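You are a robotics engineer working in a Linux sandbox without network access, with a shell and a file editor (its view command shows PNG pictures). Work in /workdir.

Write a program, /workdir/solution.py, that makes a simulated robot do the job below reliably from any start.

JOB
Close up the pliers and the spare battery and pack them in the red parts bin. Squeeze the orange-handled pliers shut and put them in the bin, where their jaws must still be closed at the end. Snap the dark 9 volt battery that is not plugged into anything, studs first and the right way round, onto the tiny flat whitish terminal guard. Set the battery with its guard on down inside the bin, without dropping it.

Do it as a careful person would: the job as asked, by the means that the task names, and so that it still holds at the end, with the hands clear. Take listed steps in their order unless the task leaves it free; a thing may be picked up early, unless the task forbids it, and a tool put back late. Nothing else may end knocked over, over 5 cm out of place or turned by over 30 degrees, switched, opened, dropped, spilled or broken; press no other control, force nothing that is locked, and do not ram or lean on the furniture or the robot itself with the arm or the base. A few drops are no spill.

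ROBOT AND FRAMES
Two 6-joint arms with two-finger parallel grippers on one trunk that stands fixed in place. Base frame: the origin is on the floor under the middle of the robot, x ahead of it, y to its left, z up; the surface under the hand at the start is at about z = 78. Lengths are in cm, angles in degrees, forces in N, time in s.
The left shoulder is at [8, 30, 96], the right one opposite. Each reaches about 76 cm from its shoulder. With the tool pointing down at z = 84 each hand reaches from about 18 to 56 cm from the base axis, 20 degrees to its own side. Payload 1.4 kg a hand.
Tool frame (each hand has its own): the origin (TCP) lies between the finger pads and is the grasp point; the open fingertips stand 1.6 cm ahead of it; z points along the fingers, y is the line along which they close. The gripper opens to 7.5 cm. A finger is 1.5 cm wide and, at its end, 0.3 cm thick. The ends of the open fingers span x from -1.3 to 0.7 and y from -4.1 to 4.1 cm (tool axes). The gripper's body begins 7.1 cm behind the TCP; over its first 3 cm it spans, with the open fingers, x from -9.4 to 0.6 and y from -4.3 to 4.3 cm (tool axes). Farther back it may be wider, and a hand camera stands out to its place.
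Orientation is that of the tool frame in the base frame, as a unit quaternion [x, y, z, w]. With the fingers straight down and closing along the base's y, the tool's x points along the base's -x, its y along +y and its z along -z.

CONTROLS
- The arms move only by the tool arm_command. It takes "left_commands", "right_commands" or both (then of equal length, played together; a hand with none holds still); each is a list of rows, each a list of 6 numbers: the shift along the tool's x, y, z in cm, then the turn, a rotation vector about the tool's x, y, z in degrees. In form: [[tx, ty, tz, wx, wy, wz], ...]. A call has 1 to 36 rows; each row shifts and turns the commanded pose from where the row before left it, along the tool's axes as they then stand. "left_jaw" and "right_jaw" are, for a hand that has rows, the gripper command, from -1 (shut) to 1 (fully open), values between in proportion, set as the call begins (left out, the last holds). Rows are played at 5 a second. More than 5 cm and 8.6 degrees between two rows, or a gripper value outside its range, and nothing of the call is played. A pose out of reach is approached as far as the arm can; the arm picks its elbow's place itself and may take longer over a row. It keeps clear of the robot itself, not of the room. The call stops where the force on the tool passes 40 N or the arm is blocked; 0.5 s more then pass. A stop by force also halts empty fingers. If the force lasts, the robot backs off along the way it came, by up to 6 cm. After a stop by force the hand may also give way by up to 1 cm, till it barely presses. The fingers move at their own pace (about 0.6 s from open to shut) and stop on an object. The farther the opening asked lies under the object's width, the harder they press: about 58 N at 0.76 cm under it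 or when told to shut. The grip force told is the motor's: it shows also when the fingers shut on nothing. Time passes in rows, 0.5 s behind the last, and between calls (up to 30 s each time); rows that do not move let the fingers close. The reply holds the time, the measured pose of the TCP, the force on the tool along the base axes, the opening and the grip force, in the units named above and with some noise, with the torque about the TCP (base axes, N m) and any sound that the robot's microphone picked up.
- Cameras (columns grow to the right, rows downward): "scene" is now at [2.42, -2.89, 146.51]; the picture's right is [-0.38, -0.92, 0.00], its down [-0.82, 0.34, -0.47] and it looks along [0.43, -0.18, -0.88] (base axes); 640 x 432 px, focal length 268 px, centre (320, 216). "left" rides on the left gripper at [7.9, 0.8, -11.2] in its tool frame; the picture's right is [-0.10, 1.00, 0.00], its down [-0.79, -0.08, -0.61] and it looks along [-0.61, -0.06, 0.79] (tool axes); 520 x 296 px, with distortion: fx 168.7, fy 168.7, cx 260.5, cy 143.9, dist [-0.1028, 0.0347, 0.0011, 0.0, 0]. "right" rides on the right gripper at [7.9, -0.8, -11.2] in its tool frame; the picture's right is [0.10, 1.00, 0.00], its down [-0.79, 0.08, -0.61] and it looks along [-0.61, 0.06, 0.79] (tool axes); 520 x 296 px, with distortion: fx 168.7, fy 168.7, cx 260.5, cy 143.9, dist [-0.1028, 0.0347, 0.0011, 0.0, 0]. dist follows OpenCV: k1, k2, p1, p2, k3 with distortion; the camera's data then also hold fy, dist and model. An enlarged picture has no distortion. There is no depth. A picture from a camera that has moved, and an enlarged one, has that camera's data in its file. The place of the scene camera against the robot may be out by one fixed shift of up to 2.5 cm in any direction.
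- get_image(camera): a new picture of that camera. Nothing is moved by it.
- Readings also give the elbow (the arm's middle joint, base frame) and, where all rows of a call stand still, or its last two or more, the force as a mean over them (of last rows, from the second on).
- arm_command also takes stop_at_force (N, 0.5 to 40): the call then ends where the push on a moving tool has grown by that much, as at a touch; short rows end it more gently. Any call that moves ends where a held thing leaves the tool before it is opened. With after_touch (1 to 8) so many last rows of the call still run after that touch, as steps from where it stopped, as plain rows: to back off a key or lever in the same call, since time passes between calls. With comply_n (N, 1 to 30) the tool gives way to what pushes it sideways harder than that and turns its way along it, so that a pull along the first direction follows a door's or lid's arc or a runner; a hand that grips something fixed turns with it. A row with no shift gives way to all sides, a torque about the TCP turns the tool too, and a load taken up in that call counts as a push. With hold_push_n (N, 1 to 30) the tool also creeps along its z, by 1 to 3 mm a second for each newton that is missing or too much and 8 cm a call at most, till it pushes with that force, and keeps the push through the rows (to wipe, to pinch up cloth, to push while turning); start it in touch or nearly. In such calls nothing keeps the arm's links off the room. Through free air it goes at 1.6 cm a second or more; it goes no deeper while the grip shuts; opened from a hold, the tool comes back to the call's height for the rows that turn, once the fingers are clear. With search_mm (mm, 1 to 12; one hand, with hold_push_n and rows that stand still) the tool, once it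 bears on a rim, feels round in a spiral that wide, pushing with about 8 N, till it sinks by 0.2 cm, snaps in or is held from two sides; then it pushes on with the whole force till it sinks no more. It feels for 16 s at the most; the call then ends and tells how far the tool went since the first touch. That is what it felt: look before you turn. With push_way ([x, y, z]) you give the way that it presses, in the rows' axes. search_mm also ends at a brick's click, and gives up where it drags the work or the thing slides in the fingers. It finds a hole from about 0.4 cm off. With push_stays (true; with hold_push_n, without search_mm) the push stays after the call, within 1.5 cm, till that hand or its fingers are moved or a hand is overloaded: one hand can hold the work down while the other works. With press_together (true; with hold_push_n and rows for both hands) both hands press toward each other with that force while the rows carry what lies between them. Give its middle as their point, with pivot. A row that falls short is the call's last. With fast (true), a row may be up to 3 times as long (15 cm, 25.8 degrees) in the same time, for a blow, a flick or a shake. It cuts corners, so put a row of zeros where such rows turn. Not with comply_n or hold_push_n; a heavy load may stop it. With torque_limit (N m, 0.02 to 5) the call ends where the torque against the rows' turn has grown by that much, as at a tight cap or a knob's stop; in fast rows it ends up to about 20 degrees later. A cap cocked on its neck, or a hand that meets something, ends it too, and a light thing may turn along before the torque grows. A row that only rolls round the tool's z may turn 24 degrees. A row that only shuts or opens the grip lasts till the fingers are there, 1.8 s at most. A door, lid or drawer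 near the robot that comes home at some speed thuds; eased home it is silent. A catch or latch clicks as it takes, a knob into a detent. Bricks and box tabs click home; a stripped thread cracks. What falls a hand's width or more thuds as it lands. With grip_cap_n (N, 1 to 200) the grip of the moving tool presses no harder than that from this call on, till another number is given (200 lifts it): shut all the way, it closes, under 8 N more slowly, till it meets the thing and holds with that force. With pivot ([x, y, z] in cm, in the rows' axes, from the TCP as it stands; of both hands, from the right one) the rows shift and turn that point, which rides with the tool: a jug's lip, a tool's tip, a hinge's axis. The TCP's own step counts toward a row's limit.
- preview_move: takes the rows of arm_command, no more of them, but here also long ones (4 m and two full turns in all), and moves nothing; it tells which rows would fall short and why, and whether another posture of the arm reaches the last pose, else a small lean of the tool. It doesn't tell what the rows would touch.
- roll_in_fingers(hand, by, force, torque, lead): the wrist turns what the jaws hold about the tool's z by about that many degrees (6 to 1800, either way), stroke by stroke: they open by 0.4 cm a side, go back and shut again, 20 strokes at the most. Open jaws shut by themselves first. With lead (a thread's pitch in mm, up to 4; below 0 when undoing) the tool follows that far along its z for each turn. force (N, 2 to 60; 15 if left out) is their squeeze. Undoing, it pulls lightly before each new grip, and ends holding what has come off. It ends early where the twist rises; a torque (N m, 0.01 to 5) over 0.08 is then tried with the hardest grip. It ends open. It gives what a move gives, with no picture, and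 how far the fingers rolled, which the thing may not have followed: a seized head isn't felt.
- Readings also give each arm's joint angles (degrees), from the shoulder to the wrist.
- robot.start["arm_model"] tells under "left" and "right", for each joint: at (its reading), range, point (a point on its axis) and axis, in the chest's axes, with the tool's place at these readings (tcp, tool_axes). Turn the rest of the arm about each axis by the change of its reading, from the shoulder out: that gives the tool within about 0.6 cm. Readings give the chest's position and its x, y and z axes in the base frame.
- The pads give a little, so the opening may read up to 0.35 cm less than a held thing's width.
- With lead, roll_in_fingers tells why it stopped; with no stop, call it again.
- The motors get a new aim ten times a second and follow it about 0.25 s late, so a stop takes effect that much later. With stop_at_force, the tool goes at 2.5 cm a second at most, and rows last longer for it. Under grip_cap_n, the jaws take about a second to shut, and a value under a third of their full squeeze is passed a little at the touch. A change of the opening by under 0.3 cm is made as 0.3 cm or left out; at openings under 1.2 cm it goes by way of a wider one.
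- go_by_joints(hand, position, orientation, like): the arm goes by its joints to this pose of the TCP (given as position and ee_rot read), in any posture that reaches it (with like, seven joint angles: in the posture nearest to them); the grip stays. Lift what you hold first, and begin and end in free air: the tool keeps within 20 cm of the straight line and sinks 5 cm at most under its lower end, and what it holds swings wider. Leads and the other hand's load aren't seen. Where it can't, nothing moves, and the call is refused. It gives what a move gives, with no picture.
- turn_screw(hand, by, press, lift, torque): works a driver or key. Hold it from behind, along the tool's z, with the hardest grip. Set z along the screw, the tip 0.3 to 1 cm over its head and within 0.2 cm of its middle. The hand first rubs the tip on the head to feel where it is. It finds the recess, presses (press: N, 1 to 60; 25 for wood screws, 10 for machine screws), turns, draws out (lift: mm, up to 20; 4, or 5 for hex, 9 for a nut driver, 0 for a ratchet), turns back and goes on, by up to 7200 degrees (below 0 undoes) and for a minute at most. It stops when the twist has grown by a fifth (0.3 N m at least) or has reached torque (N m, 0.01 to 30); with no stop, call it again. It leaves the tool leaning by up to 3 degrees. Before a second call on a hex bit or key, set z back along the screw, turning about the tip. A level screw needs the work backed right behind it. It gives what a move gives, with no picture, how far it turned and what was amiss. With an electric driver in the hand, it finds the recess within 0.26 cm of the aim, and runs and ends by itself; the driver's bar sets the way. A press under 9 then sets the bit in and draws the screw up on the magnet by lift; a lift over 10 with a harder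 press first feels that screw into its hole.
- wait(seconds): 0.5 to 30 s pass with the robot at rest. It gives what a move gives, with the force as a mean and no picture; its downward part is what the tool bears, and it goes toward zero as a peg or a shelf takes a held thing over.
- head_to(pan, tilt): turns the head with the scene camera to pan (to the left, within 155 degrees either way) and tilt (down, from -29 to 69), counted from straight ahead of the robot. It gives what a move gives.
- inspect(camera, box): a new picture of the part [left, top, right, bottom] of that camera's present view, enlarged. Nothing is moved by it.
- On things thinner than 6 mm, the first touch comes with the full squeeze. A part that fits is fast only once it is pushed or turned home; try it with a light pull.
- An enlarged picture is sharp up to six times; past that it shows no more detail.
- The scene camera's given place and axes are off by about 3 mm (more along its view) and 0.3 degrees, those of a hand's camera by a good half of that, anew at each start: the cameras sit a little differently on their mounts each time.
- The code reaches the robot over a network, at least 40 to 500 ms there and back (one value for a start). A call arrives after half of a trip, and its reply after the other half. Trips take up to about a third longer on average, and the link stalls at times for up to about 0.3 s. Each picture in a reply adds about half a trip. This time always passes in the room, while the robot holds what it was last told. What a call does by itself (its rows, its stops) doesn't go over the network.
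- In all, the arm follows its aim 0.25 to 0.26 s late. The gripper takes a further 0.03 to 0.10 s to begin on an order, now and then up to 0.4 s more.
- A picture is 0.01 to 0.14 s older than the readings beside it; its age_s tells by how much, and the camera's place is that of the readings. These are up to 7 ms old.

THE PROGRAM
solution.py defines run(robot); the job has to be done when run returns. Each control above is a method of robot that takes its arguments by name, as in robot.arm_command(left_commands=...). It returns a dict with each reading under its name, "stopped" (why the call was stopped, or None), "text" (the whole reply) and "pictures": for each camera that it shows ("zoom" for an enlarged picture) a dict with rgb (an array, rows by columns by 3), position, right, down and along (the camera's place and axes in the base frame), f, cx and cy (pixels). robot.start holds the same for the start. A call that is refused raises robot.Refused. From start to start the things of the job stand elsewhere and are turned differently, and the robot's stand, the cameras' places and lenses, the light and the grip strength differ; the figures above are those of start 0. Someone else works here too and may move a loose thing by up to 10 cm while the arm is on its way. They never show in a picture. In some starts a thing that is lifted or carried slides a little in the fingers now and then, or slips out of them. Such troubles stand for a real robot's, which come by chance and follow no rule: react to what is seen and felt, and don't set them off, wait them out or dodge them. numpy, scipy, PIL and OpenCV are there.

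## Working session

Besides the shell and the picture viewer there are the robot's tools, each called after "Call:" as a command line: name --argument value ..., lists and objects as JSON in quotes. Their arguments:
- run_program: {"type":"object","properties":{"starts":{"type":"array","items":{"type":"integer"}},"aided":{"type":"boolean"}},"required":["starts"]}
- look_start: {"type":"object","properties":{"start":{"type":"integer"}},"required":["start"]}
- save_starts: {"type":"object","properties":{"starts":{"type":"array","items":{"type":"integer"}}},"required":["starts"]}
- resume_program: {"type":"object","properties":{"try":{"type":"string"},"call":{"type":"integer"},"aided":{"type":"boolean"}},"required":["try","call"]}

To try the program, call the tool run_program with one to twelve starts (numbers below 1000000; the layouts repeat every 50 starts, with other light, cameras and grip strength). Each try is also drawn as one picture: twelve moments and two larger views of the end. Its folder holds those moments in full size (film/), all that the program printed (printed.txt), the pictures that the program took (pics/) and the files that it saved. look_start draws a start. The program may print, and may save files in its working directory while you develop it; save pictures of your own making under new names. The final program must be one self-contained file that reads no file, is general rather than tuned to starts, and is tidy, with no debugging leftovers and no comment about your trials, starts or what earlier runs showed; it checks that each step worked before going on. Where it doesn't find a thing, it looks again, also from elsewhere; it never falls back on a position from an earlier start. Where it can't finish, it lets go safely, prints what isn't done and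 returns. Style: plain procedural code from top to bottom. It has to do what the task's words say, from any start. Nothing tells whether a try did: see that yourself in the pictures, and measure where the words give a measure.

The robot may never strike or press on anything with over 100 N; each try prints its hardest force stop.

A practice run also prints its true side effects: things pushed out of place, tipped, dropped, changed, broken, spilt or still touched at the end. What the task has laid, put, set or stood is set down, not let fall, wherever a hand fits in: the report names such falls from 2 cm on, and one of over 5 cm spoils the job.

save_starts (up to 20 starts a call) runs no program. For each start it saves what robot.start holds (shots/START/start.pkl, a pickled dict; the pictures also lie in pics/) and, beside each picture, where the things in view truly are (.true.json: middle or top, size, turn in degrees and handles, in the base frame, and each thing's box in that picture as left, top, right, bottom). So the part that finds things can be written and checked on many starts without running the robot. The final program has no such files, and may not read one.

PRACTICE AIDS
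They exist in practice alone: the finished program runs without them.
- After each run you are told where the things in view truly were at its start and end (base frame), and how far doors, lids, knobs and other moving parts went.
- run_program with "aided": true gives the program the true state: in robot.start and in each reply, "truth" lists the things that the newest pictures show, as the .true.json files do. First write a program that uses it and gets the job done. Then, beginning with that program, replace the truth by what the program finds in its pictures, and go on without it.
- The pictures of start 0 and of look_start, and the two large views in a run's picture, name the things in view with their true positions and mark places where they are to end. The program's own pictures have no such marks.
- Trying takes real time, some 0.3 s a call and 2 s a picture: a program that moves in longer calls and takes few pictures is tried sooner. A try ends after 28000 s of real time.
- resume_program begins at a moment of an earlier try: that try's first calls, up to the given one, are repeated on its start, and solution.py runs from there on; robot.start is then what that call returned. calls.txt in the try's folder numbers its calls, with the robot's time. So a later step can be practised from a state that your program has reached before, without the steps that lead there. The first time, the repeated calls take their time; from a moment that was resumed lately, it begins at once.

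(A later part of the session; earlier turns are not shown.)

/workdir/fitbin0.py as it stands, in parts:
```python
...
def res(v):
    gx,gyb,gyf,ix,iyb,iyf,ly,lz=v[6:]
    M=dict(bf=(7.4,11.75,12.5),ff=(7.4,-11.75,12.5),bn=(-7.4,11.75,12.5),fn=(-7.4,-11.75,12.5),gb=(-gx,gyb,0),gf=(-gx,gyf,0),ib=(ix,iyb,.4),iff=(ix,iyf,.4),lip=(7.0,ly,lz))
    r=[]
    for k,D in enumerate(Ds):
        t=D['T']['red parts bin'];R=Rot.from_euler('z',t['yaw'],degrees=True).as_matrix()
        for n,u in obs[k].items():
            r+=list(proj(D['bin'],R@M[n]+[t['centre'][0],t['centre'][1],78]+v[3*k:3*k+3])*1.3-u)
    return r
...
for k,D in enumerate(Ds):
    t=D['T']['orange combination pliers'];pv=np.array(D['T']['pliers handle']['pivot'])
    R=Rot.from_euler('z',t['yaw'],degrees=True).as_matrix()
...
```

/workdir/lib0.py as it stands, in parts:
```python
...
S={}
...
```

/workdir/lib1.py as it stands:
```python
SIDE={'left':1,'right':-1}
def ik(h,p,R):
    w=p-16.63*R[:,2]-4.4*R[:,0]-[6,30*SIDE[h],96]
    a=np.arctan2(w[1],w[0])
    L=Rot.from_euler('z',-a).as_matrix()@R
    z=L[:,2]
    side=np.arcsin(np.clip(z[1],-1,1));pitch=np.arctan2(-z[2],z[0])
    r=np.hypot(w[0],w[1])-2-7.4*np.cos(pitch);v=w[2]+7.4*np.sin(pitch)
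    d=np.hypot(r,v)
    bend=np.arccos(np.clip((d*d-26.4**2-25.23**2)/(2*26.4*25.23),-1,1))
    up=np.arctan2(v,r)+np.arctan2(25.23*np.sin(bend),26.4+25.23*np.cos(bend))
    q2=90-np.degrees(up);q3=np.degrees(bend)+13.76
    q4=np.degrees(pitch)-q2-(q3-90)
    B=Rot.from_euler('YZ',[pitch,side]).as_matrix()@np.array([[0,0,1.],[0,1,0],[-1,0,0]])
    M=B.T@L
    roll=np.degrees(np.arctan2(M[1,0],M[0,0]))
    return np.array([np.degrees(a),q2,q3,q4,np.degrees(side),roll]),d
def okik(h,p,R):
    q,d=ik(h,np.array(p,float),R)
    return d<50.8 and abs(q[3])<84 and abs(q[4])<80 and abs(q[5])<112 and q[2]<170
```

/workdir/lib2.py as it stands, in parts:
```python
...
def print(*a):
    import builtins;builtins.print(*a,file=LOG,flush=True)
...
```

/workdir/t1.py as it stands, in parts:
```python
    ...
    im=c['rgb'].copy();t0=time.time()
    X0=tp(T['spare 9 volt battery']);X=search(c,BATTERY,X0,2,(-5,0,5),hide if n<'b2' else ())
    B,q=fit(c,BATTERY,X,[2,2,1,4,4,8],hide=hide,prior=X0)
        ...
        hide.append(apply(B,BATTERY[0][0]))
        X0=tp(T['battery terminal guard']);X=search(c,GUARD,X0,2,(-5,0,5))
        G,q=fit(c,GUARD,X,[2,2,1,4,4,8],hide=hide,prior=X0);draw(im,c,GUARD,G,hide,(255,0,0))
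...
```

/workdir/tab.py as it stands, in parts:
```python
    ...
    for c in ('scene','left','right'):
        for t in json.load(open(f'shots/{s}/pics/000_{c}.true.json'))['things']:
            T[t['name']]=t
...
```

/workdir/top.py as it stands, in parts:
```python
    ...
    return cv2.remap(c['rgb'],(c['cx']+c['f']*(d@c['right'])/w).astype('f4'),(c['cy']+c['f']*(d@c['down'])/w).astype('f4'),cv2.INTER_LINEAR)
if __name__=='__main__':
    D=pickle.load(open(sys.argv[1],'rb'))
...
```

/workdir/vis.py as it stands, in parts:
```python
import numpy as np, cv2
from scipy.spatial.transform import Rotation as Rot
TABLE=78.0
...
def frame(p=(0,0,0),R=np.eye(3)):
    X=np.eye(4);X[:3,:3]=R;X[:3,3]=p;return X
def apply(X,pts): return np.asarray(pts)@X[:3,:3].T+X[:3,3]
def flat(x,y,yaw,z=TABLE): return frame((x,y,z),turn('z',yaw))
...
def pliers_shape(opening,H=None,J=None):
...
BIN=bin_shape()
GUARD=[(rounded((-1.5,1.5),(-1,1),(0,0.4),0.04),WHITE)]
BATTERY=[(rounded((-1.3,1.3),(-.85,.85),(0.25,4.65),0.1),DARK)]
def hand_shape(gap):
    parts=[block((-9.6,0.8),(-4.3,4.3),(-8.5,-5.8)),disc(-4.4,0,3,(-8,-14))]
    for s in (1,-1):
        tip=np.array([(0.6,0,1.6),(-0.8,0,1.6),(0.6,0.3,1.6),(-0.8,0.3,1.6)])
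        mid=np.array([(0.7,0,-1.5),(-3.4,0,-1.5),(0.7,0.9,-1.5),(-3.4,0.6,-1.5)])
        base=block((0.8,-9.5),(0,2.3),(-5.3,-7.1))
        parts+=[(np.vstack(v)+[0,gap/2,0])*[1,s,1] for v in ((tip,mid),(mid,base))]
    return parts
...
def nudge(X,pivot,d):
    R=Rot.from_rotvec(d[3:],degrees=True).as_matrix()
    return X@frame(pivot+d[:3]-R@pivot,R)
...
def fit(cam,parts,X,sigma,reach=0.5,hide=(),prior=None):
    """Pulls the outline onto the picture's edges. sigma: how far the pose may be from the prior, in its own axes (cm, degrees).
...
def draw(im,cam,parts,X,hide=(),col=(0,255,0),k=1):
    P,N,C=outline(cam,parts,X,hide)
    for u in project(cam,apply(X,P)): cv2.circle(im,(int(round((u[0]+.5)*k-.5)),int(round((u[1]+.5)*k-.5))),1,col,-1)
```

View /workdir/v/a.png

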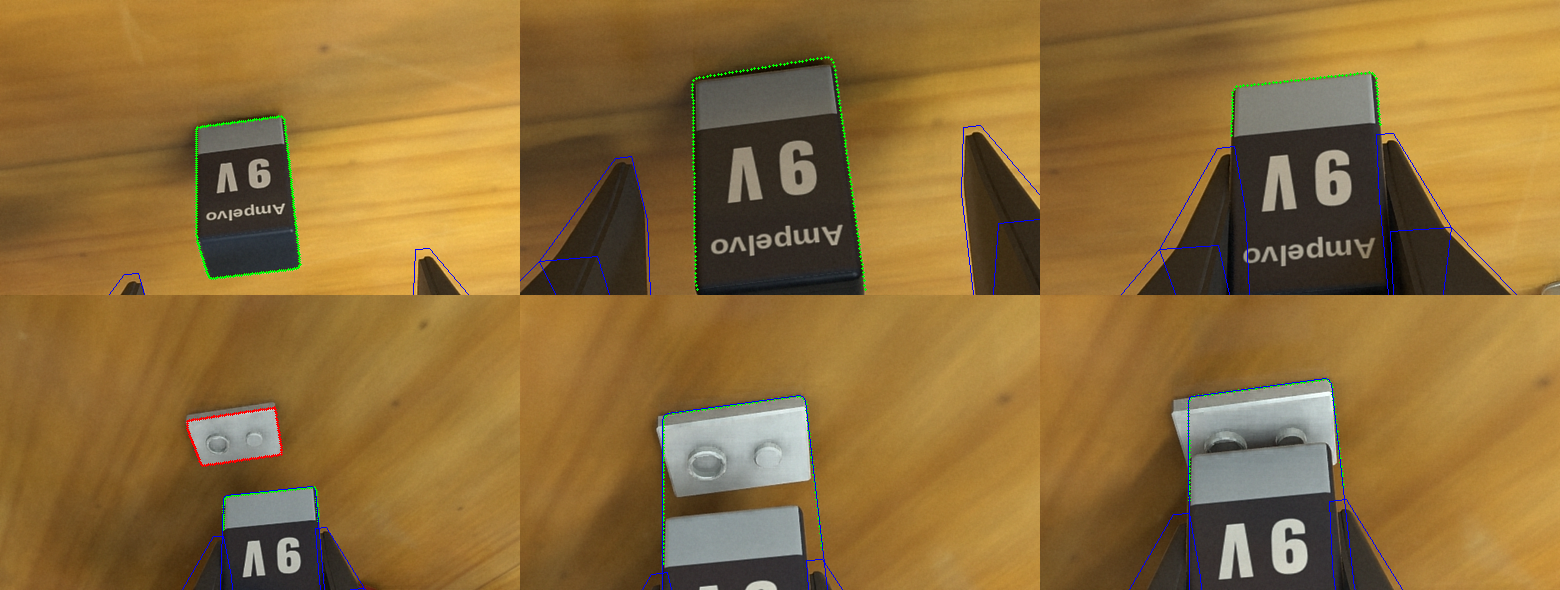

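```bash
cd /workdir; cat > t2.py <<'E'
import pickle,time,sys
from vis import *
import lib0
exec(open('lib1.py').read())
np.set_printoptions(precision=1,suppress=True,linewidth=170)
def tp(t): return flat(t['centre'][0],t['centre'][1],t['yaw'])
out=[]
for r in sys.argv[1:]:
  D=pickle.load(open(f'runs/{r}/data.pkl','rb'));T=D['T']
  pv=T['pliers handle']['pivot']
  W=[(apply(X,v),c) for X,sh in ((flat(pv[0],pv[1],T[lib0.PL]['yaw']+15),pliers_shape(30)),(tp(T[lib0.BIN]),BIN),(tp(T[lib0.GUARD]),GUARD),(tp(T[lib0.BAT]),BATTERY)) for v,c in sh]
  ims=[]
  for L in D['looks']:
    h=L['h'];c=L['cam'];S=L['S'];tool=frame(S[h+'_position'],Rot.from_quat(S[h+'_ee_rot']).as_matrix())
    hide=[apply(tool,v) for v in hand_shape(S[h+'_finger_gap'])]
    best=None
    rng=np.random.default_rng(0)
    for k in range(10):
        X=nudge(np.eye(4),tool[:3,3],np.r_[0,0,0,rng.normal(0,3,3)])
        X,q=fit(c,W,X,[3,3,2,5,5,5],2.5,hide,np.eye(4))
        X,q=fit(c,W,X,[3,3,2,5,5,5],0.7,hide,np.eye(4))
        if best is None or q>best[0]:best=(q,X,fit.rms,fit.n)
        if q>0.85:break
    q,X=best[:2]
    true=np.linalg.inv(X)@tool
    q0=ik(h,tool[:3,3],tool[:3,:3])[0];q1=ik(h,true[:3,3],true[:3,:3])[0]
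    print(h[0],f'{q:.2f}',best[3],'q',q0.round(),'dp',true[:3,3]-tool[:3,3],'dR',Rot.from_matrix(true[:3,:3]@tool[:3,:3].T).as_rotvec(degrees=True),'dq',q1-q0)
    out.append((r,h,q,tool,true))
    im=c['rgb'].copy();draw(im,c,W,X,hide);ims.append(im)
cv2.imwrite('v/a.png',np.vstack([np.hstack(ims[i:i+3]) for i in (0,12)])[...,::-1])
pickle.dump(out,open('err.pkl','wb'))
E
time python3 t2.py 006_start8 006_start16
```

```text
l 0.73 176 q [-1.  9. 95. 69. -3. 42.] dp [ 0.9  0.5 -0.2] dR [ 1.5  3.3 -0.2] dq [ 0.2  5.1 -5.5  3.7  1.4  0.5]
l 0.88 221 q [-54.  33.  68.  77.  11.  33.] dp [0.7 0.3 0.1] dR [ 3.  -1.   0.3] dq [ 0.   2.5 -3.5  2.9  2.5 -0.2]
l 0.94 279 q [-27.  17.  89.  63. -15.  55.] dp [ 0.3  0.6 -0.3] dR [2.5 0.9 0.3] dq [ 0.2  1.9 -2.1  2.1  1.8  0.3]
l 0.77 192 q [-33.  16.  90.  67.  11. -28.] dp [0.9 0.3 0.5] dR [3.7 2.  0.7] dq [ 0.4  4.9 -7.3  6.1  2.  -0.2]
l 0.82 80 q [-5. 28. 75. 73. -3. 77.] dp [ 1.6 -0.6 -1.7] dR [ 0.5  5.1 -1.1] dq [ -0.6   9.9 -11.7   6.9  -0.    0.5]
l 0.92 118 q [-37.  21.  83.  78.  18. -70.] dp [ 0.3  0.8 -0.1] dR [ 2.8 -0.9  0. ] dq [ 0.1  0.4 -0.2  0.8  2.7 -0.1]
l 0.69 241 q [-25.  13.  94.  65.   1. -19.] dp [0.7 0.5 0.1] dR [3.  2.1 0.2] dq [ 0.4  3.7 -5.   4.3  1.8  0.4]
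l 0.91 116 q [-36.   4. 100.  65.  14. -80.] dp [ 0.1  0.9 -0. ] dR [ 3.  -0.   0.4] dq [ 0.2  0.6 -0.9  1.9  2.4  0.2]
l 0.98 130 q [ -24.   24.   80.   77.    2. -100.] dp [-0.3  0.9 -0.9] dR [ 2.3 -1.1 -0.4] dq [-0.1 -1.4  3.7 -2.3  2.5  0.3]
l 0.90 144 q [-20.   2. 105.  64.   0. -58.] dp [-0.6 -0.1  0.2] dR [4.  0.9 1.6] dq [-2.5  0.9 -2.   3.6  3.8 -3.6]
l 0.84 212 q [-41.  16.  88.  58. -12.  20.] dp [ 0.5  0.9 -0.2] dR [2.3 0.2 0.5] dq [ 0.9  1.2 -1.4  2.1  1.4  0.8]
r 0.90 264 q [ 18.  30.  69.  83.   0. -82.] dp [ 0.1 -0.5  0.3] dR [ 1.  -2.1 -2. ] dq [-0.9 -2.2  2.4 -2.6  0.4  1.1]
r 0.74 152 q [ 38.  39.  55.  82.   8. -75.] dp [-0.1  0.1  0.5] dR [ 0.6 -1.8 -2.3] dq [ 0.5 -2.2  2.6 -2.6 -0.9  2.7]
r 0.96 121 q [ 43.  27.  74.  73.   4. -37.] dp [-0.2 -0.4  0.5] dR [ 1.9 -1.3 -1.5] dq [-0.4 -3.2  3.6 -2.6  0.4  1.1]
r 0.84 270 q [ 31.  18.  87.  72.   6. -49.] dp [-0.2 -0.4  0.4] dR [ 1.5 -1.8 -1.4] dq [-0.6 -3.   2.9 -2.3  0.3  0.8]
r 0.77 141 q [ 23.  10.  97.  75.   4. 104.] dp [ 0.2 -0.2  0.4] dR [ 0.7 -2.4 -1.8] dq [-0.3 -2.3  1.9 -2.2 -0.3  1.4]
r 0.78 204 q [  9.  10.  98.  65.  -3. -86.] dp [-0.  -0.3  0.6] dR [ 0.4 -2.1 -1.7] dq [-0.5 -1.7  0.9 -1.2 -0.1  1.2]
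r 0.96 97 q [ 42.  30.  66.  65.   0. -24.] dp [-0.7  0.3  0.2] dR [ 1.7 -2.2 -1.8] dq [ 1.1 -3.7  5.8 -4.8 -1.3  2.6]
r 0.78 347 q [14. 13. 95. 71.  8. 30.] dp [-0.3  0.   0. ] dR [ 0.3 -3.  -1.5] dq [ 0.2 -3.7  4.  -3.5 -0.4  1.7]
r 0.88 215 q [ 15.  13.  94.  62.  25. -58.] dp [-0.3 -0.7  0.3] dR [ 1.  -1.5 -1.4] dq [-1.3 -2.7  2.9 -2.1  0.6  0.3]
r 0.86 273 q [ 13.  12.  97.  61.  27. -85.] dp [-0.1 -0.7  0.3] dR [ 1.  -1.2 -1.7] dq [-1.3 -2.   2.2 -1.8  0.6  0.6]
r 0.81 308 q [ 19.  34.  63.  73.  17. -92.] dp [-0.2 -0.6  0.5] dR [ 0.9 -2.1 -2.1] dq [-0.6 -3.8  5.3 -4.1 -0.1  1.5]
l 0.82 241 q [-1.  9. 95. 68. -3. 42.] dp [ 0.2  0.1 -0.9] dR [-0.1  2.4  0.7] dq [ 0.3  2.8 -1.2  0.8 -0.  -0.4]
l 0.87 203 q [-54.  33.  68.  77.  10.  33.] dp [1.  0.6 0.5] dR [1.5 1.7 0.1] dq [ 1.9  2.8 -5.3  4.4 -0.5  1.8]
l 0.70 199 q [-34.  19.  88.  68.  12. -28.] dp [0.2 0.1 0.4] dR [2.4 1.1 0.3] dq [-0.4  2.5 -4.   3.9  1.4 -0.6]
l 0.90 40 q [-5. 28. 75. 73. -4. 77.] dp [-0.7  0.1  0.4] dR [1.5 0.  1.2] dq [-0.5 -1.4  1.3  0.2  1.6 -1.6]
l 1.00 131 q [-37.  20.  84.  77.  18. -70.] dp [0.4 0.4 0. ] dR [ 1.8 -0.1  0.3] dq [ 0.2  1.1 -1.4  1.3  1.5 -0.2]
l 0.76 288 q [-16.  15.  90.  66.  -7.   8.] dp [0.1 0.2 0. ] dR [1.7 1.2 0.4] dq [-0.2  1.6 -2.1  2.1  1.3 -0.4]
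l 0.68 295 q [-19.  23.  83.  70. -10.  -6.] dp [0.4 0.4 0.1] dR [1.8 1.6 0.4] dq [ 0.3  2.5 -3.6  3.2  1.2 -0. ]
l 0.68 266 q [-24.  14.  93.  64.  -1. -18.] dp [0.3 0.4 0.4] dR [2.1 1.9 0.7] dq [ 0.2  2.6 -4.2  4.2  1.2 -0.3]
l 0.93 115 q [-37.   5. 100.  66.  15. -80.] dp [ 0.3  0.5 -0.2] dR [1.8 0.4 0.5] dq [ 0.5  1.2 -1.1  1.3  1.2  0.1]
l 0.97 153 q [ -24.   23.   80.   77.    2. -100.] dp [-0.   0.3 -0.5] dR [ 2.3 -1.  -0. ] dq [-0.7 -0.3  1.3 -0.9  2.5 -0.7]
l 0.93 113 q [-21.   2. 104.  65.   1. -59.] dp [0.3 0.4 0.1] dR [1.5 1.8 0.3] dq [ 0.5  2.3 -2.8  2.7  0.8  0.3]
r 0.75 151 q [ 38.  38.  53.  84.   8. -73.] dp [-0.1 -1.4  0.3] dR [ 0.4  2.1 -2.4] dq [-2.  -0.6  0.3  1.7  1.6  0.6]
r 0.94 135 q [ 43.  26.  75.  73.   4. -38.] dp [-0.6 -1.1 -0.3] dR [ 0.2  0.5 -1.9] dq [-0.9 -2.5  4.3 -1.6  0.4  1. ]
r 0.82 153 q [ 24.  10.  97.  75.   4. 105.] dp [ 0.9 -0.4  0.5] dR [ 0.8  2.5 -1.9] dq [-2.1  2.8 -4.2  3.4  1.7 -0.3]
r 0.95 98 q [ 42.  30.  66.  65.  -1. -23.] dp [-0.7 -0.8 -0.4] dR [ 0.5  0.6 -2.2] dq [-0.4 -2.6  4.6 -1.9  0.2  2. ]
r 0.78 289 q [  1.  29.  70.  71.  23. -89.] dp [-0.5 -0.6  0.4] dR [ 1.4  1.9 -2.7] dq [-1.3  0.2 -1.5  2.4  1.2  1.7]
r 0.85 273 q [ 14.  14.  93.  63.  25. -59.] dp [-0.5 -0.9 -0. ] dR [ 2.1  1.8 -2.5] dq [-2.5 -0.8  1.4  0.4  2.4  0.6]
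r 0.74 271 q [ 14.  12.  97.  61.  28. -84.] dp [-0.3 -0.9  0.1] dR [ 1.4  2.6 -2.3] dq [-2.1  0.5 -0.8  2.3  1.8  0.6]
r 0.77 315 q [ 19.  35.  61.  74.  16. -92.] dp [-0.5 -1.2  0.3] dR [ 1.6  0.8 -2.5] dq [-1.8 -2.3  3.  -0.7  1.6  1.1]
r 0.82 208 q [ 34.  35.  62.  81.   7. -75.] dp [-0.5 -1.4 -0.1] dR [ 0.8  0.3 -2.4] dq [-1.6 -3.1  4.9 -2.1  0.8  0.9]
r 0.83 272 q [ 22.  19.  88.  70.  17. -78.] dp [ 0.  -1.   0.2] dR [ 0.9  2.8 -2.1] dq [-2.4  1.2 -2.1  3.2  1.9 -0.3]
r 0.85 284 q [ 22.   3. 104.  61.  24. -40.] dp [-0.6 -0.8  0.1] dR [ 0.9  1.5 -1.9] dq [-1.8 -1.2  1.3  0.8  1.3  0.3]
real	3m28.330s
user	3m28.053s
sys	0m0.295s
```

View /workdir/v/a.png

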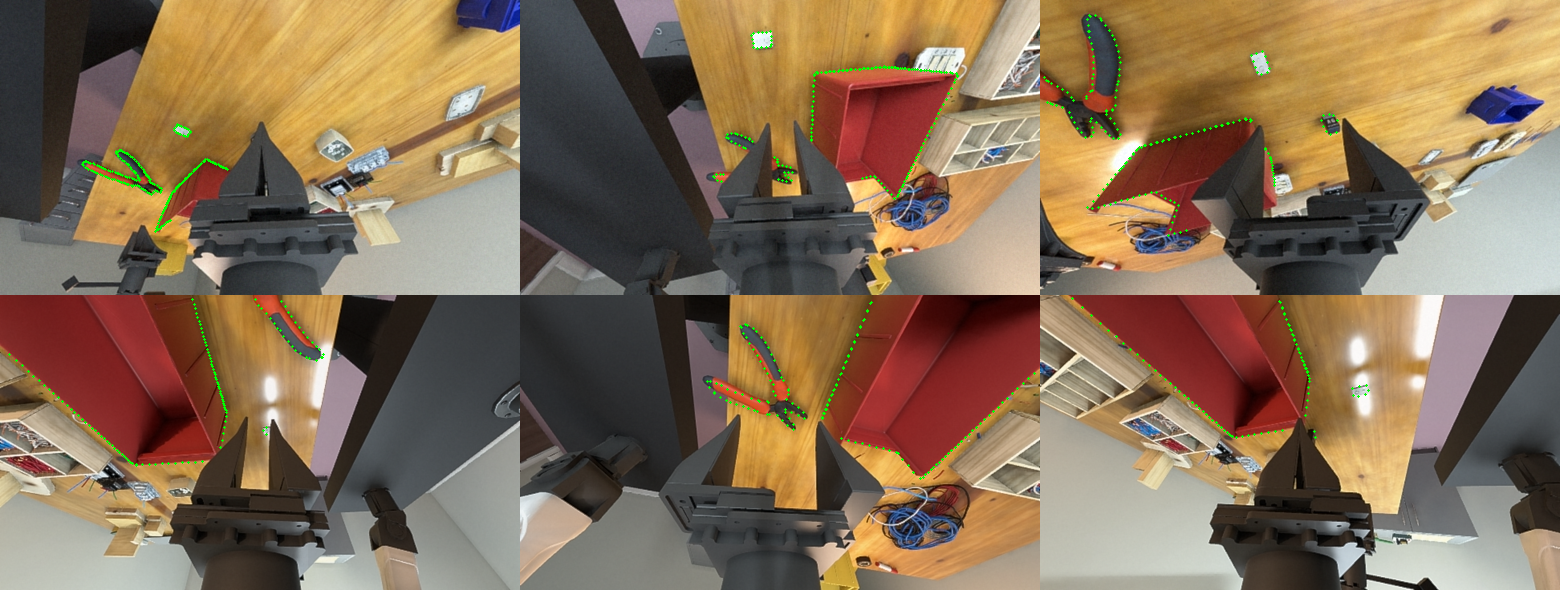

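```bash
cd /workdir; mkdir -p src
cat > src/a_shapes.py <<'E'
"""Squeezes the pliers shut and packs them in the red bin, snaps the spare battery onto its guard and packs it too.

Poses are 4 x 4 matrices in cm. The things are found by fitting their outlines to the pictures. The hands do not lie
quite where their readings say, so before each close move a hand's camera is used to set its readings right.
"""
import itertools

import cv2
import numpy as np
from scipy.spatial.transform import Rotation

TABLE = 78.0
FULL_GAP = 7.5
SIDE = {"left": 1, "right": -1}

link = {}       # the robot and its newest readings
error = {}      # for each hand: the shift and turn from its reading to where it is seen to be
things = {}     # for each thing: its pose
state = {}      # what else is known of the things


class Trouble(Exception):
    """A step did not work."""


# ---------------------------------------------------------------- poses

def turn(axes, degrees):
    return Rotation.from_euler(axes, degrees, degrees=True).as_matrix()


def frame(place=(0, 0, 0), axes=np.eye(3)):
    place, axes = np.asarray(place, float), np.asarray(axes)
    pose = np.zeros(np.broadcast_shapes(place.shape[:-1], axes.shape[:-2]) + (4, 4))
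    pose[..., :3, :3], pose[..., :3, 3], pose[..., 3, 3] = axes, place, 1
    return pose


def apply(pose, points):
    points = np.asarray(points, float)
    if points.ndim == 1:
        return pose[..., :3, :3] @ points + pose[..., :3, 3]
    return points @ np.swapaxes(pose[..., :3, :3], -1, -2) + pose[..., None, :3, 3]


def inverse(pose):
    return np.linalg.inv(pose)


def moved(pose, shift):
    return frame(pose[..., :3, 3] + shift, pose[..., :3, :3])


def rotation_vector(axes):
    return Rotation.from_matrix(axes).as_rotvec(degrees=True)


def rotation(vector):
    return Rotation.from_rotvec(vector, degrees=True).as_matrix()


def pointing(yaw, pitch=0.0):
    """Tool axes with the fingers down, the hand's camera looking toward yaw, the fingers swung that way by pitch."""
    return turn("z", yaw) @ np.diag([-1.0, 1, -1]) @ turn("y", -pitch)


# ---------------------------------------------------------------- shapes

GREY, RED, GRIP, LIGHT = range(4)       # the colour cue that sets a part off from its surroundings
CIRCLE = [(np.cos(a), np.sin(a)) for a in np.arange(16) * np.pi / 8]
BIN_FLOOR = 0.4
GUARD_TOP = 0.4
STUD_PITCH = 0.635
PLIERS_OPEN = 30.0


def block(xs, ys, zs):
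    return np.array(list(itertools.product(xs, ys, zs)), float)


def rounded_block(xs, ys, zs, radius):
    corners = block(xs, ys, zs)
    signs = np.sign(corners - corners.mean(0))
    ways = block((0, 1), (0, 1), (0, 1))[1:]
    ways /= np.linalg.norm(ways, axis=1)[:, None]
    return (corners[:, None] + signs[:, None] * (ways - 1) * radius).reshape(-1, 3)


def disc(x, y, radius, zs):
    return np.array([(x + radius * c, y + radius * s, z) for c, s in CIRCLE for z in zs])


def pliers_shape(opening):
    """Origin under the pivot, x toward the jaws."""
    sections = [(-0.6, 1.5, 0.8, 0.55), (-1.4, 1.85, 1.3, 0.85), (-2.5, 1.9, 1.45, 0.9), (-4, 2.25, 1.1, 0.85),
                (-6.5, 2.65, 1.15, 0.85), (-10, 3.0, 1.15, 0.85), (-12.5, 2.75, 1.0, 0.8), (-13.9, 2.4, 0.6, 0.55),
                (-14.35, 2.35, 0.1, 0.1)]
    jaw = [(0.5, -1.55), (2, -1.45), (4, -1.1), (5.95, -0.5), (5.95, 0), (0.5, 0)]
    rings = [[(x, y + wide * c, 0.9 + high * s) for c, s in CIRCLE] for x, y, wide, high in sections]
    half = [(np.array(a + b), GRIP) for a, b in zip(rings, rings[1:])]
    half.append((np.array([(x, y, z) for x, y in jaw for z in (0.45, 1.35)]), GREY))
    half.append((block((-1.2, 0.2), (0, 1.6), (0.6, 1.2)), None))
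    parts = [(disc(0, 0, 1.2, (0.3, 1.5)), None)]
    for side in (1, -1):
        parts += [((corners * [1, side, 1]) @ turn("z", -side * opening / 2).T, cue) for corners, cue in half]
    return parts


def bin_shape():
    """Origin under the middle, the low front wall toward -y."""
    parts = []
    for xs, ys, height in (((-1, -0.96), (-1, 1), 12.5), ((0.96, 1), (-1, 1), 12.5), ((-1, 1), (0.96, 1), 12.5),
                           ((-1, 1), (-1, -0.97), 6.15), ((-1, 1), (-1, 1), BIN_FLOOR)):
        corners = block(xs, ys, (0, height))
        corners[:, :2] *= [7.0, 11.3] + corners[:, 2:] * [0.036, 0.036]
        parts.append((corners, RED))
    return parts


BIN = bin_shape()
GUARD = [(rounded_block((-1.5, 1.5), (-1, 1), (0, GUARD_TOP), 0.04), GREY)]       # its ring toward +x
BATTERY = [(rounded_block((-1.3, 1.3), (-0.85, 0.85), (0.25, 4.65), 0.1), GREY)]     # studs at z = 0, the small one toward +x


def hand_shape(gap):
    """Convex pieces of the gripper in the tool frame, the fingertips first."""
    tip = block((-0.8, 0.6), (0, 0.3), (1.6,))
    middle = np.array([(0.7, 0, -1.5), (-3.4, 0, -1.5), (-3.4, 0.6, -1.5), (0.7, 0.9, -1.5)])
    root = block((-9.5, 0.8), (0, 2.3), (-5.3, -7.1))
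    pieces = [(np.vstack(pair) + [0, gap / 2, 0]) * [1, side, 1] for pair in ((tip, middle), (middle, root)) for side in (1, -1)]
    return pieces + [block((-9.6, 0.8), (-4.3, 4.3), (-8.5, -5.8)), block((-9.4, -7), (-1.5, 1.5), (-11.3, -8.5)),
                     disc(-4.4, 0, 3, (-8.5, -21))[np.arange(32) % 4 < 2]]


def camera_shape(hand):
    cube = block((-1.1, 1.1), (-1.1, 1.1), (-1.1, 1.1)) @ turn("y", -38).T + [8.7, 0.85 * SIDE[hand], -12.0]
    stalk = np.vstack([block((x,), (y - 0.4, y + 0.4), (-12.3, -11.4)) for x, y in ((-1.5, 0), (7.5, 0.8 * SIDE[hand]))])
    return [cube, stalk]


def cloud(pieces, spacing=1.0):
    """Points spread over convex pieces, with all their outermost corners."""
    points = []
    for corners in pieces:
        corners = corners[ConvexHull(corners).vertices]
        lines = [np.linspace(a, b, int(np.linalg.norm(a - b) / spacing) + 2)
                 for a, b in corners[np.array(list(edges(corners)))]]
        points += [corners] + lines
    points = np.vstack(points)
    return points[np.unique(np.round(points / spacing * 2), axis=0, return_index=True)[1]]


def edges(corners):
    hull = ConvexHull(corners)
    found = set()
    for k, face in enumerate(hull.simplices):
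        for i, other in enumerate(hull.neighbors[k]):
            if hull.equations[k, :3] @ hull.equations[other, :3] < 0.999:
                found.add(tuple(sorted(np.delete(face, i))))
    return sorted(found)
E
sed -i 's/^from scipy.spatial.transform import Rotation/from scipy.spatial import ConvexHull\nfrom scipy.spatial.transform import Rotation/' src/a_shapes.py
cat > src/b_plan.py <<'E'


# ---------------------------------------------------------------- the arms

UPPER_ARM, FOREARM, ELBOW_STRAIGHT, WRIST, HAND, OFFSET = 26.4, 25.23, 13.76, 7.4, 16.63, 4.4
LEVEL_TOOL = np.array([[0, 0, 1.0], [0, 1, 0], [-1, 0, 0]])


def shoulder(hand):
    return np.array([6.0, 30 * SIDE[hand], 96])


def as_seen(hand, pose):
    shift, axes = error[hand]
    return frame(pose[..., :3, 3] + shift, axes @ pose[..., :3, :3])


def as_read(hand, pose):
    shift, axes = error[hand]
    return frame(pose[..., :3, 3] - shift, axes.T @ pose[..., :3, :3])


def joints(hand, poses):
    """The six joint angles for tool poses, and how many degrees they keep from the arm's limits."""
    poses = as_read(hand, poses.reshape(-1, 4, 4))
    wrist = apply(poses, (-OFFSET, 0, -HAND)) - shoulder(hand)
    swing = np.degrees(np.arctan2(wrist[:, 1], wrist[:, 0]))
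    axes = turn("z", -swing[:, None]) @ poses[:, :3, :3]
    dip, slant = np.arctan2(-axes[:, 2, 2], axes[:, 0, 2]), np.arcsin(np.clip(axes[:, 1, 2], -1, 1))
    out = np.hypot(wrist[:, 0], wrist[:, 1]) - 2 - WRIST * np.cos(dip)
    up = wrist[:, 2] + WRIST * np.sin(dip)
    span = np.hypot(out, up)
    bend = np.arccos(np.clip((span ** 2 - UPPER_ARM ** 2 - FOREARM ** 2) / (2 * UPPER_ARM * FOREARM), -1, 1))
    lean = 90 - np.degrees(np.arctan2(up, out) + np.arctan2(FOREARM * np.sin(bend), UPPER_ARM + FOREARM * np.cos(bend)))
    elbow = np.degrees(bend) + ELBOW_STRAIGHT
    dip, slant = np.degrees(dip), np.degrees(slant)
    rest = np.swapaxes(turn("YZ", np.c_[dip, slant]) @ LEVEL_TOOL, 1, 2) @ axes
    q = np.c_[swing, lean, elbow, dip - lean - elbow + 90, slant, np.degrees(np.arctan2(rest[:, 1, 0], rest[:, 0, 0]))]
    slack = np.min([(UPPER_ARM + FOREARM - span) * 6, 165 - elbow, 88 - abs(q[:, 3]), 80 - abs(slant), 118 - abs(q[:, 5])], axis=0)
    return q, slack


def tool_poses(hand, q):
    """The tool poses for rows of joint angles."""
    swing, lean, elbow, flex, slant, roll = q.T
    dip = lean + elbow - 90 + flex
    falls = np.radians([lean - 90, lean + elbow - 90 - ELBOW_STRAIGHT, dip])
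    lengths = np.array([UPPER_ARM, FOREARM, WRIST])
    out, up = 2 + lengths @ np.cos(falls), -lengths @ np.sin(falls)
    wrist = shoulder(hand) + np.c_[out * np.cos(np.radians(swing)), out * np.sin(np.radians(swing)), up]
    axes = turn("ZYZ", np.c_[swing, dip, slant]) @ LEVEL_TOOL @ turn("z", roll[:, None])
    return as_seen(hand, frame(wrist + axes @ [OFFSET, 0, HAND], axes))


# ---------------------------------------------------------------- room to move

BIN_WALLS = [((-7.5, -11.75, 0), (-6.9, 11.75, 12.5)), ((6.9, -11.75, 0), (7.5, 11.75, 12.5)),
             ((-7.5, 11.0, 0), (7.5, 11.75, 12.5)), ((-7.5, 10.4, 10.5), (7.5, 11.75, 12.5)),
             ((-7.5, -11.75, 0), (7.5, -11.05, 6.2))]
clouds = {}


def shape_of(name):
    if name == "pliers":
        return pliers_shape(state["opening"])
    if name == "battery" and state["guarded"]:
        return BATTERY + [(GUARD[0][0] - [0, 0, GUARD_TOP], GREY)]
    return {"bin": BIN, "battery": BATTERY, "guard": GUARD}[name]


def points_of(name):
    key = name, state["opening"] if name == "pliers" else state["guarded"]
    if key not in clouds:
        pieces = [corners for corners, _ in shape_of(name)]
        if name == "battery":
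            pieces.append(block((-1, 1), (-0.4, 0.4), (0, 0.25)))
        clouds[key] = cloud(pieces, 2.0)
    return clouds[key]


def hand_points(hand, gap):
    key = hand, round(gap * 4) / 4
    if key not in clouds:
        clouds[key] = cloud(hand_shape(key[1]) + camera_shape(hand))
    return clouds[key]


def boxes_of(name, pose):
    """Boxes (pose, low corner, high corner) that enclose a thing."""
    if name == "bin":
        return [(pose, low, high) for low, high in BIN_WALLS]
    if name == "pliers":
        half = state["opening"] / 2
        return [(pose, (0, -1.6, 0), (6, 1.6, 1.4)), (pose @ frame(axes=turn("z", -half)), (-14.4, 0, 0), (0, 4.15, 1.8)),
                (pose @ frame(axes=turn("z", half)), (-14.4, -4.15, 0), (0, 0, 1.8))]
    return [(pose, points_of(name).min(0), points_of(name).max(0))]


def obstacles(*left_out):
    return [box for name, pose in things.items() if name not in left_out for box in boxes_of(name, pose)]


def distance(poses, points, boxes):
    """For each pose, how near the points that ride with it come to the boxes."""
    poses = poses.reshape(-1, 4, 4)
    near = np.full(len(poses), 99.0)
    points = np.vstack([points.T, np.ones(len(points))]).astype("f4")
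    for pose, low, high in boxes:
        local = (inverse(moved(pose, pose[:3, :3] @ np.add(low, high) / 2)) @ poses)[:, :3].astype("f4")
        half = (np.subtract(high, low) / 2).astype("f4")[:, None]
        for i in range(0, len(poses), 200):
            out = abs(local[i:i + 200] @ points) - half
            gaps = np.sqrt((np.maximum(out, 0) ** 2).sum(1)) + np.minimum(out.max(1), 0)
            near[i:i + 200] = np.minimum(near[i:i + 200], gaps.min(1))
    return near


def lowest(poses, points):
    return (poses[..., 2, :3] @ points.T).min(-1) + poses[..., 2, 3]


def room(hand, poses, gap, boxes):
    """How near the hand comes to the boxes, and the hand but for its fingertips to the table."""
    points = hand_points(hand, gap)
    return np.minimum(distance(poses, points, boxes), lowest(poses.reshape(-1, 4, 4), points[points[:, 2] < -3]) - TABLE)
E
cat src/a_shapes.py src/b_plan.py > p.py; cat > t3.py <<'E'
from p import *
import json,time
np.set_printoptions(precision=1,suppress=True,linewidth=170)
for h in SIDE: error[h]=(np.zeros(3),np.eye(3))
X=frame([40,10,90],pointing(30,20));q,s=joints('left',X);print(q,s,abs(tool_poses('left',q)-X).max(),len(hand_points('left',7)))
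def load(s):
    T={}
    for c in ('scene','left','right'):
        for t in json.load(open(f'shots/{s}/pics/000_{c}.true.json'))['things']: T[t['name']]=t
    fl=lambda c,y:frame([c[0],c[1],78],turn('z',y))
    things.clear()
    for n,k in (('bin','red parts bin'),('battery','spare 9 volt battery'),('guard','battery terminal guard')): things[n]=fl(T[k]['centre'],T[k]['yaw'])
    things['pliers']=fl(T['pliers handle']['pivot'],T['orange combination pliers']['yaw']+15)
    state.update(opening=30.,guarded=False)
def grasps(point,pad,yaws,pitches,low=None):
    G=[];I=[]
    for y in yaws:
        for p in pitches:
            R=pointing(y,p);g=frame(np.array(point)-R@pad,R)
            if low is not None: g[2,3]+=low-lowest(g,hand_shape(2)[0])
            G.append(g);I.append((y,p))
    return np.array(G),np.array(I)
def best(h,P,gap,boxes,I,cap=2.5,extra=None):
    q,sl=joints(h,P);k=np.flatnonzero(sl>5)
    if not len(k):return 'unreachable'
    r=room(h,P[k],gap,boxes)
    if extra is not None:r=np.minimum(r,extra(k))
    sc=np.minimum(r,cap)-0.002*abs(I[k,1])-(0.02*abs(I[k,2]) if I.shape[1]>2 else 0);j=sc.argmax()
    return f'{r[j]:.1f} {I[k[j]]}'
if __name__=='__main__':
  for s in range(40):
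    load(s);t0=time.time()
    G,I=grasps((4.2,0,.9),(-.2,0,.7),(0,180),range(-25,45,5),0)
    a=best('right',things['pliers']@G,6.5,obstacles('pliers','guard'),I)
    G,I=grasps((0,0,3.4),(0,0,.3),(90,-90),range(15,45,5))
    b=best('left',things['battery']@G,5,obstacles('pliers','battery'),I)
    c=[best('left',moved(things['guard'],[0,0,z])@G,2.6,obstacles('pliers','battery','guard'),I) for z in (4,)]
    G,I=grasps((0,0,.2),(0,0,1.4),(0,90,180,-90),range(-20,45,5),0)
    d=best('left',things['guard']@G,5,obstacles('pliers','guard'),I)
    state['opening']=0.
    G,I=grasps((-4,0,.9),(-.2,0,.7),(0,180),range(-30,35,10),0)
    pp=points_of('pliers');Ps=[];J=[]
    for x,y,yaw,roll in itertools.product(np.arange(-2.5,2.6,.5),(0,),(90,-90),range(-35,36,5)):
        P=frame([x,y,0],turn('z',yaw)@turn('x',roll))@frame([4.2,0,-.9]);P[2,3]+=.4-lowest(P,pp);Ps.append(things['bin']@P);J.append((roll,x,yaw))
    Ps=np.array(Ps);W=boxes_of('bin',things['bin']);rp=distance(Ps,pp,W)
    P=(Ps[:,None]@G).reshape(-1,4,4);II=np.array([(*i,*j) for j in J for i in I])
    e=[best(h,P,7.25,W,II,1.2,lambda k:np.repeat(rp,len(G))[k]+.3) for h in ('right','left')]
    print(s,things['bin'][:2,3],int(things['bin'][0,0]>0),'sq',a,'bat',b,'snap',c[0],'grd',d,'BIN',*e)
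E
time python3 t3.py
```

```text
[[-32.5  24.3  92.3  53.8  17.7 -61. ]] [34.2] 7.105427357601002e-15 560
0 [50. -7.] 1 sq 4.6 [0 0] bat 6.4 [90 15] snap 8.7 [90 15] grd 4.6 [90  0] BIN 1.0 [  0.   0.   0.   0. -90.] -0.3 [  0.   30.    0.   -2.5 -90. ]
1 [52.6 -3.9] 0 sq 4.6 [0 0] bat 6.4 [90 15] snap 4.9 [-90  15] grd 3.0 [-90   0] BIN 0.7 [180.   0.  15.  -2.  90.] 0.5 [180.   30.    0.    0.5 -90. ]
2 [55. -2.] 1 sq 1.8 [ 0 -5] bat 2.9 [90 15] snap 6.1 [90 15] grd 2.8 [90 40] BIN 0.5 [ 0.  30.   0.  -0.5 90. ] -0.3 [  0.   30.    0.   -2.5 -90. ]
3 [59.6 -6.5] 1 sq 4.6 [0 0] bat 4.6 [90 20] snap -0.1 [90 20] grd 0.1 [180  40] BIN 0.6 [180.  -10.  -15.    1.5  90. ] -0.3 [  0.   30.   20.   -2.5 -90. ]
4 [ 59.6 -13.8] 1 sq 4.6 [0 0] bat 6.3 [90 20] snap 1.6 [-90  40] grd 2.5 [ 0 40] BIN 0.7 [180.   0. -10.   1.  90.] -0.3 [  0.   30.   35.   -2.5 -90. ]
5 [59.5 -4.9] 1 sq 4.6 [180   0] bat 6.4 [90 15] snap 2.7 [-90  25] grd 2.8 [180 -15] BIN 0.7 [180.   0. -20.   2.  90.] -0.3 [  0.   30.   15.   -2.5 -90. ]
6 [50.  -9.5] 0 sq 4.6 [0 0] bat 6.4 [90 15] snap 10.4 [90 15] grd 4.6 [0 0] BIN 1.0 [  0.   0.   0.   0. -90.] 0.4 [ 0.  30.  10.  -1.5 90. ]
7 [55. -7.] 1 sq 4.6 [0 0] bat 6.4 [90 15] snap 3.0 [90 15] grd 3.2 [ 0 35] BIN 1.0 [ 0. 30.  0.  0. 90.] -0.3 [  0.   30.   10.   -2.5 -90. ]
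8 [54.3 -3.4] 1 sq 3.8 [0 0] bat 6.4 [90 15] snap 3.8 [90 15] grd 3.0 [-90   0] BIN 1.0 [ 0. 30.  0.  0. 90.] -0.3 [180.  -30.    0.   -1.5 -90. ]
9 [55. -7.] 1 sq 0.2 [0 5] bat 6.4 [90 15] snap 5.4 [-90  15] grd 4.6 [-90   0] BIN 1.0 [ 0. 30.  0.  0. 90.] -0.3 [  0.   30.   10.   -2.5 -90. ]
10 [60. -7.] 1 sq 4.6 [0 0] bat 6.4 [90 15] snap 7.4 [-90  15] grd 4.6 [0 0] BIN 0.6 [180.  -10.  -15.    1.5  90. ] -0.3 [  0.   30.   20.   -2.5 -90. ]
11 [65. -7.] 1 sq 4.6 [0 0] bat 4.9 [90 25] snap unreachable grd 2.2 [180  40] BIN 0.3 [180.  -10.  -30.    2.5  90. ] -0.4 [  0.  -30.  -30.   -1.5  90. ]
12 [ 53.4 -11.2] 0 sq 4.6 [0 0] bat 6.4 [90 15] snap 3.4 [90 15] grd 4.6 [0 0] BIN 1.0 [180.   0.   0.   0. -90.] -0.3 [ 0.  30.  10.   2.5 90. ]
13 [ 55. -12.] 1 sq 2.6 [180 -20] bat 6.4 [90 15] snap 2.7 [-90  15] grd 3.3 [0 5] BIN 1.0 [  0.   0.   0.   0. -90.] -0.3 [  0.   30.   15.   -2.5 -90. ]
14 [60. -7.] 1 sq 4.6 [0 0] bat 6.4 [90 15] snap 10.4 [90 15] grd 4.6 [90  0] BIN 0.6 [180.  -10.  -15.    1.5  90. ] -0.3 [  0.   30.   20.   -2.5 -90. ]
15 [50. -7.] 1 sq 4.6 [180   0] bat 4.8 [90 15] snap 2.8 [-90  25] grd 2.3 [ 0 10] BIN 1.0 [  0.   0.   0.   0. -90.] -0.3 [  0.   30.    0.   -2.5 -90. ]
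16 [50. -7.] 1 sq -0.2 [0 0] bat 6.4 [90 15] snap 4.8 [-90  15] grd 3.5 [-90   0] BIN 1.0 [  0.   0.   0.   0. -90.] -0.3 [  0.   30.    0.   -2.5 -90. ]
17 [55. -7.] 1 sq 4.6 [0 0] bat 6.4 [90 15] snap 2.6 [-90  15] grd 2.7 [ 90 -10] BIN 1.0 [ 0. 30.  0.  0. 90.] -0.3 [  0.   30.   10.   -2.5 -90. ]
18 [54.1 -3.7] 1 sq 4.6 [0 0] bat 6.4 [90 15] snap 3.1 [90 15] grd 4.0 [180   0] BIN 1.0 [ 0. 30.  0.  0. 90.] -0.3 [  0.  -20.    0.   -2.5  90. ]
19 [55.3 -6.2] 1 sq 4.0 [0 0] bat 6.4 [90 15] snap 10.4 [90 15] grd 4.6 [0 0] BIN 1.0 [ 0. 30.  0.  0. 90.] -0.3 [  0.   30.    5.   -2.5 -90. ]
20 [ 55.9 -11.7] 0 sq 4.6 [0 0] bat 6.4 [90 15] snap 5.5 [90 15] grd 4.1 [90  0] BIN 1.0 [180.   0.   0.   0. -90.] -0.3 [ 0.  30.  20.   1.5 90. ]
21 [55. -7.] 1 sq 4.6 [0 0] bat 5.3 [90 15] snap 5.2 [-90  15] grd 2.9 [ 0 20] BIN 1.0 [ 0. 30.  0.  0. 90.] -0.3 [  0.   30.   10.   -2.5 -90. ]
22 [55. -7.] 1 sq 4.6 [0 0] bat 6.4 [90 15] snap 1.5 [-90  40] grd 1.7 [180 -20] BIN 1.0 [ 0. 30.  0.  0. 90.] -0.3 [  0.   30.   10.   -2.5 -90. ]
23 [60. -2.] 1 sq 4.6 [0 0] bat 6.4 [90 15] snap 0.2 [90 40] grd 0.2 [  0 -20] BIN 0.6 [180. -10. -20.   2.  90.] -0.3 [  0.   30.   15.   -2.5 -90. ]
24 [ 60. -12.] 1 sq 4.6 [180   0] bat 2.5 [90 30] snap 4.3 [90 25] grd 2.2 [180  40] BIN 0.7 [180. -10. -10.   1.  90.] -0.3 [  0.   30.   30.   -2.5 -90. ]
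25 [57.7 -0.8] 0 sq 4.6 [0 0] bat 6.4 [90 15] snap 8.2 [-90  15] grd 3.5 [0 0] BIN -0.4 [180.   30.    0.    2.5  90. ] 0.6 [180. -10.  20.  -2.  90.]
26 [60. -2.] 1 sq 4.6 [0 0] bat 6.4 [90 15] snap 3.3 [-90  15] grd 4.3 [0 0] BIN 0.6 [180. -10. -20.   2.  90.] -0.3 [  0.   30.   15.   -2.5 -90. ]
27 [55. -2.] 1 sq 4.6 [0 0] bat 5.9 [90 15] snap 3.5 [-90  15] grd 2.8 [ 0 10] BIN 0.5 [ 0.  30.   0.  -0.5 90. ] -0.3 [  0.   30.    0.   -2.5 -90. ]
28 [59.7 -1.8] 0 sq 4.6 [0 0] bat 4.1 [90 15] snap 2.5 [90 20] grd 2.6 [180  30] BIN -0.3 [  0.   30.   -5.    2.5 -90. ] 0.3 [  0.  -10.  -25.   -2.5 -90. ]
29 [59.1 -4.3] 1 sq 4.6 [0 0] bat 5.8 [90 15] snap 0.6 [90 15] grd 0.3 [ 0 40] BIN 0.7 [180.   0. -20.   2.  90.] -0.4 [180.   30.  -10.   -2.5  90. ]
30 [ 60. -12.] 1 sq 4.6 [0 0] bat 6.3 [90 20] snap 10.4 [-90  15] grd 4.6 [0 0] BIN 0.7 [180. -10. -10.   1.  90.] -0.3 [  0.   30.   30.   -2.5 -90. ]
31 [54.8 10.3] 1 sq 4.6 [0 0] bat -0.4 [90 30] snap 2.8 [90 20] grd 2.7 [180  40] BIN -0.3 [  0.  30. -15.  -1.  90.] 1.0 [180.   0.   0.   0. -90.]
32 [ 47.3 -10.6] 1 sq 4.6 [0 0] bat 6.4 [90 15] snap 2.5 [90 40] grd 2.4 [ 0 40] BIN 1.0 [  0.   0.   0.   0. -90.] -0.3 [  0.   30.    0.   -2.5 -90. ]
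33 [59.  -8.6] 1 sq 4.6 [0 0] bat 6.4 [90 15] snap 4.7 [90 15] grd 3.1 [90 10] BIN 0.7 [  0.   0.  15.   2. -90.] -0.3 [  0.   30.   20.   -2.5 -90. ]
34 [ 49.1 -15.3] 0 sq 4.6 [0 0] bat 6.4 [90 15] snap 2.5 [90 30] grd 2.6 [  0 -15] BIN 1.0 [  0.   0.   0.   0. -90.] -0.3 [ 0.  30.  10.   1.5 90. ]
35 [55. -2.] 1 sq 2.9 [0 0] bat 6.2 [90 15] snap 2.7 [90 35] grd 2.0 [90 40] BIN 0.5 [ 0.  30.   0.  -0.5 90. ] -0.3 [  0.   30.    0.   -2.5 -90. ]
36 [55. -2.] 1 sq 0.8 [ 0 40] bat 6.4 [90 15] snap 2.6 [90 40] grd 2.6 [  0 -20] BIN 0.5 [ 0.  30.   0.  -0.5 90. ] -0.3 [  0.   30.    0.   -2.5 -90. ]
37 [63.9 -8. ] 0 sq 3.7 [0 0] bat 6.1 [90 25] snap unreachable grd 2.3 [180  40] BIN 0.3 [ 0.   0.  30.  -2.5 90. ] -0.3 [180.  -30.   25.    2.5  90. ]
38 [55. -7.] 1 sq 0.8 [ 0 40] bat 6.4 [90 15] snap 3.1 [-90  40] grd 2.1 [-90  40] BIN 1.0 [ 0. 30.  0.  0. 90.] -0.3 [  0.   30.   10.   -2.5 -90. ]
39 [55. -2.] 1 sq 4.6 [180   0] bat 6.4 [90 15] snap 0.2 [-90  40] grd 1.4 [90 -5] BIN 0.5 [ 0.  30.   0.  -0.5 90. ] -0.3 [  0.   30.    0.   -2.5 -90. ]
real	0m3.554s
user	0m6.011s
sys	0m0.148s
```

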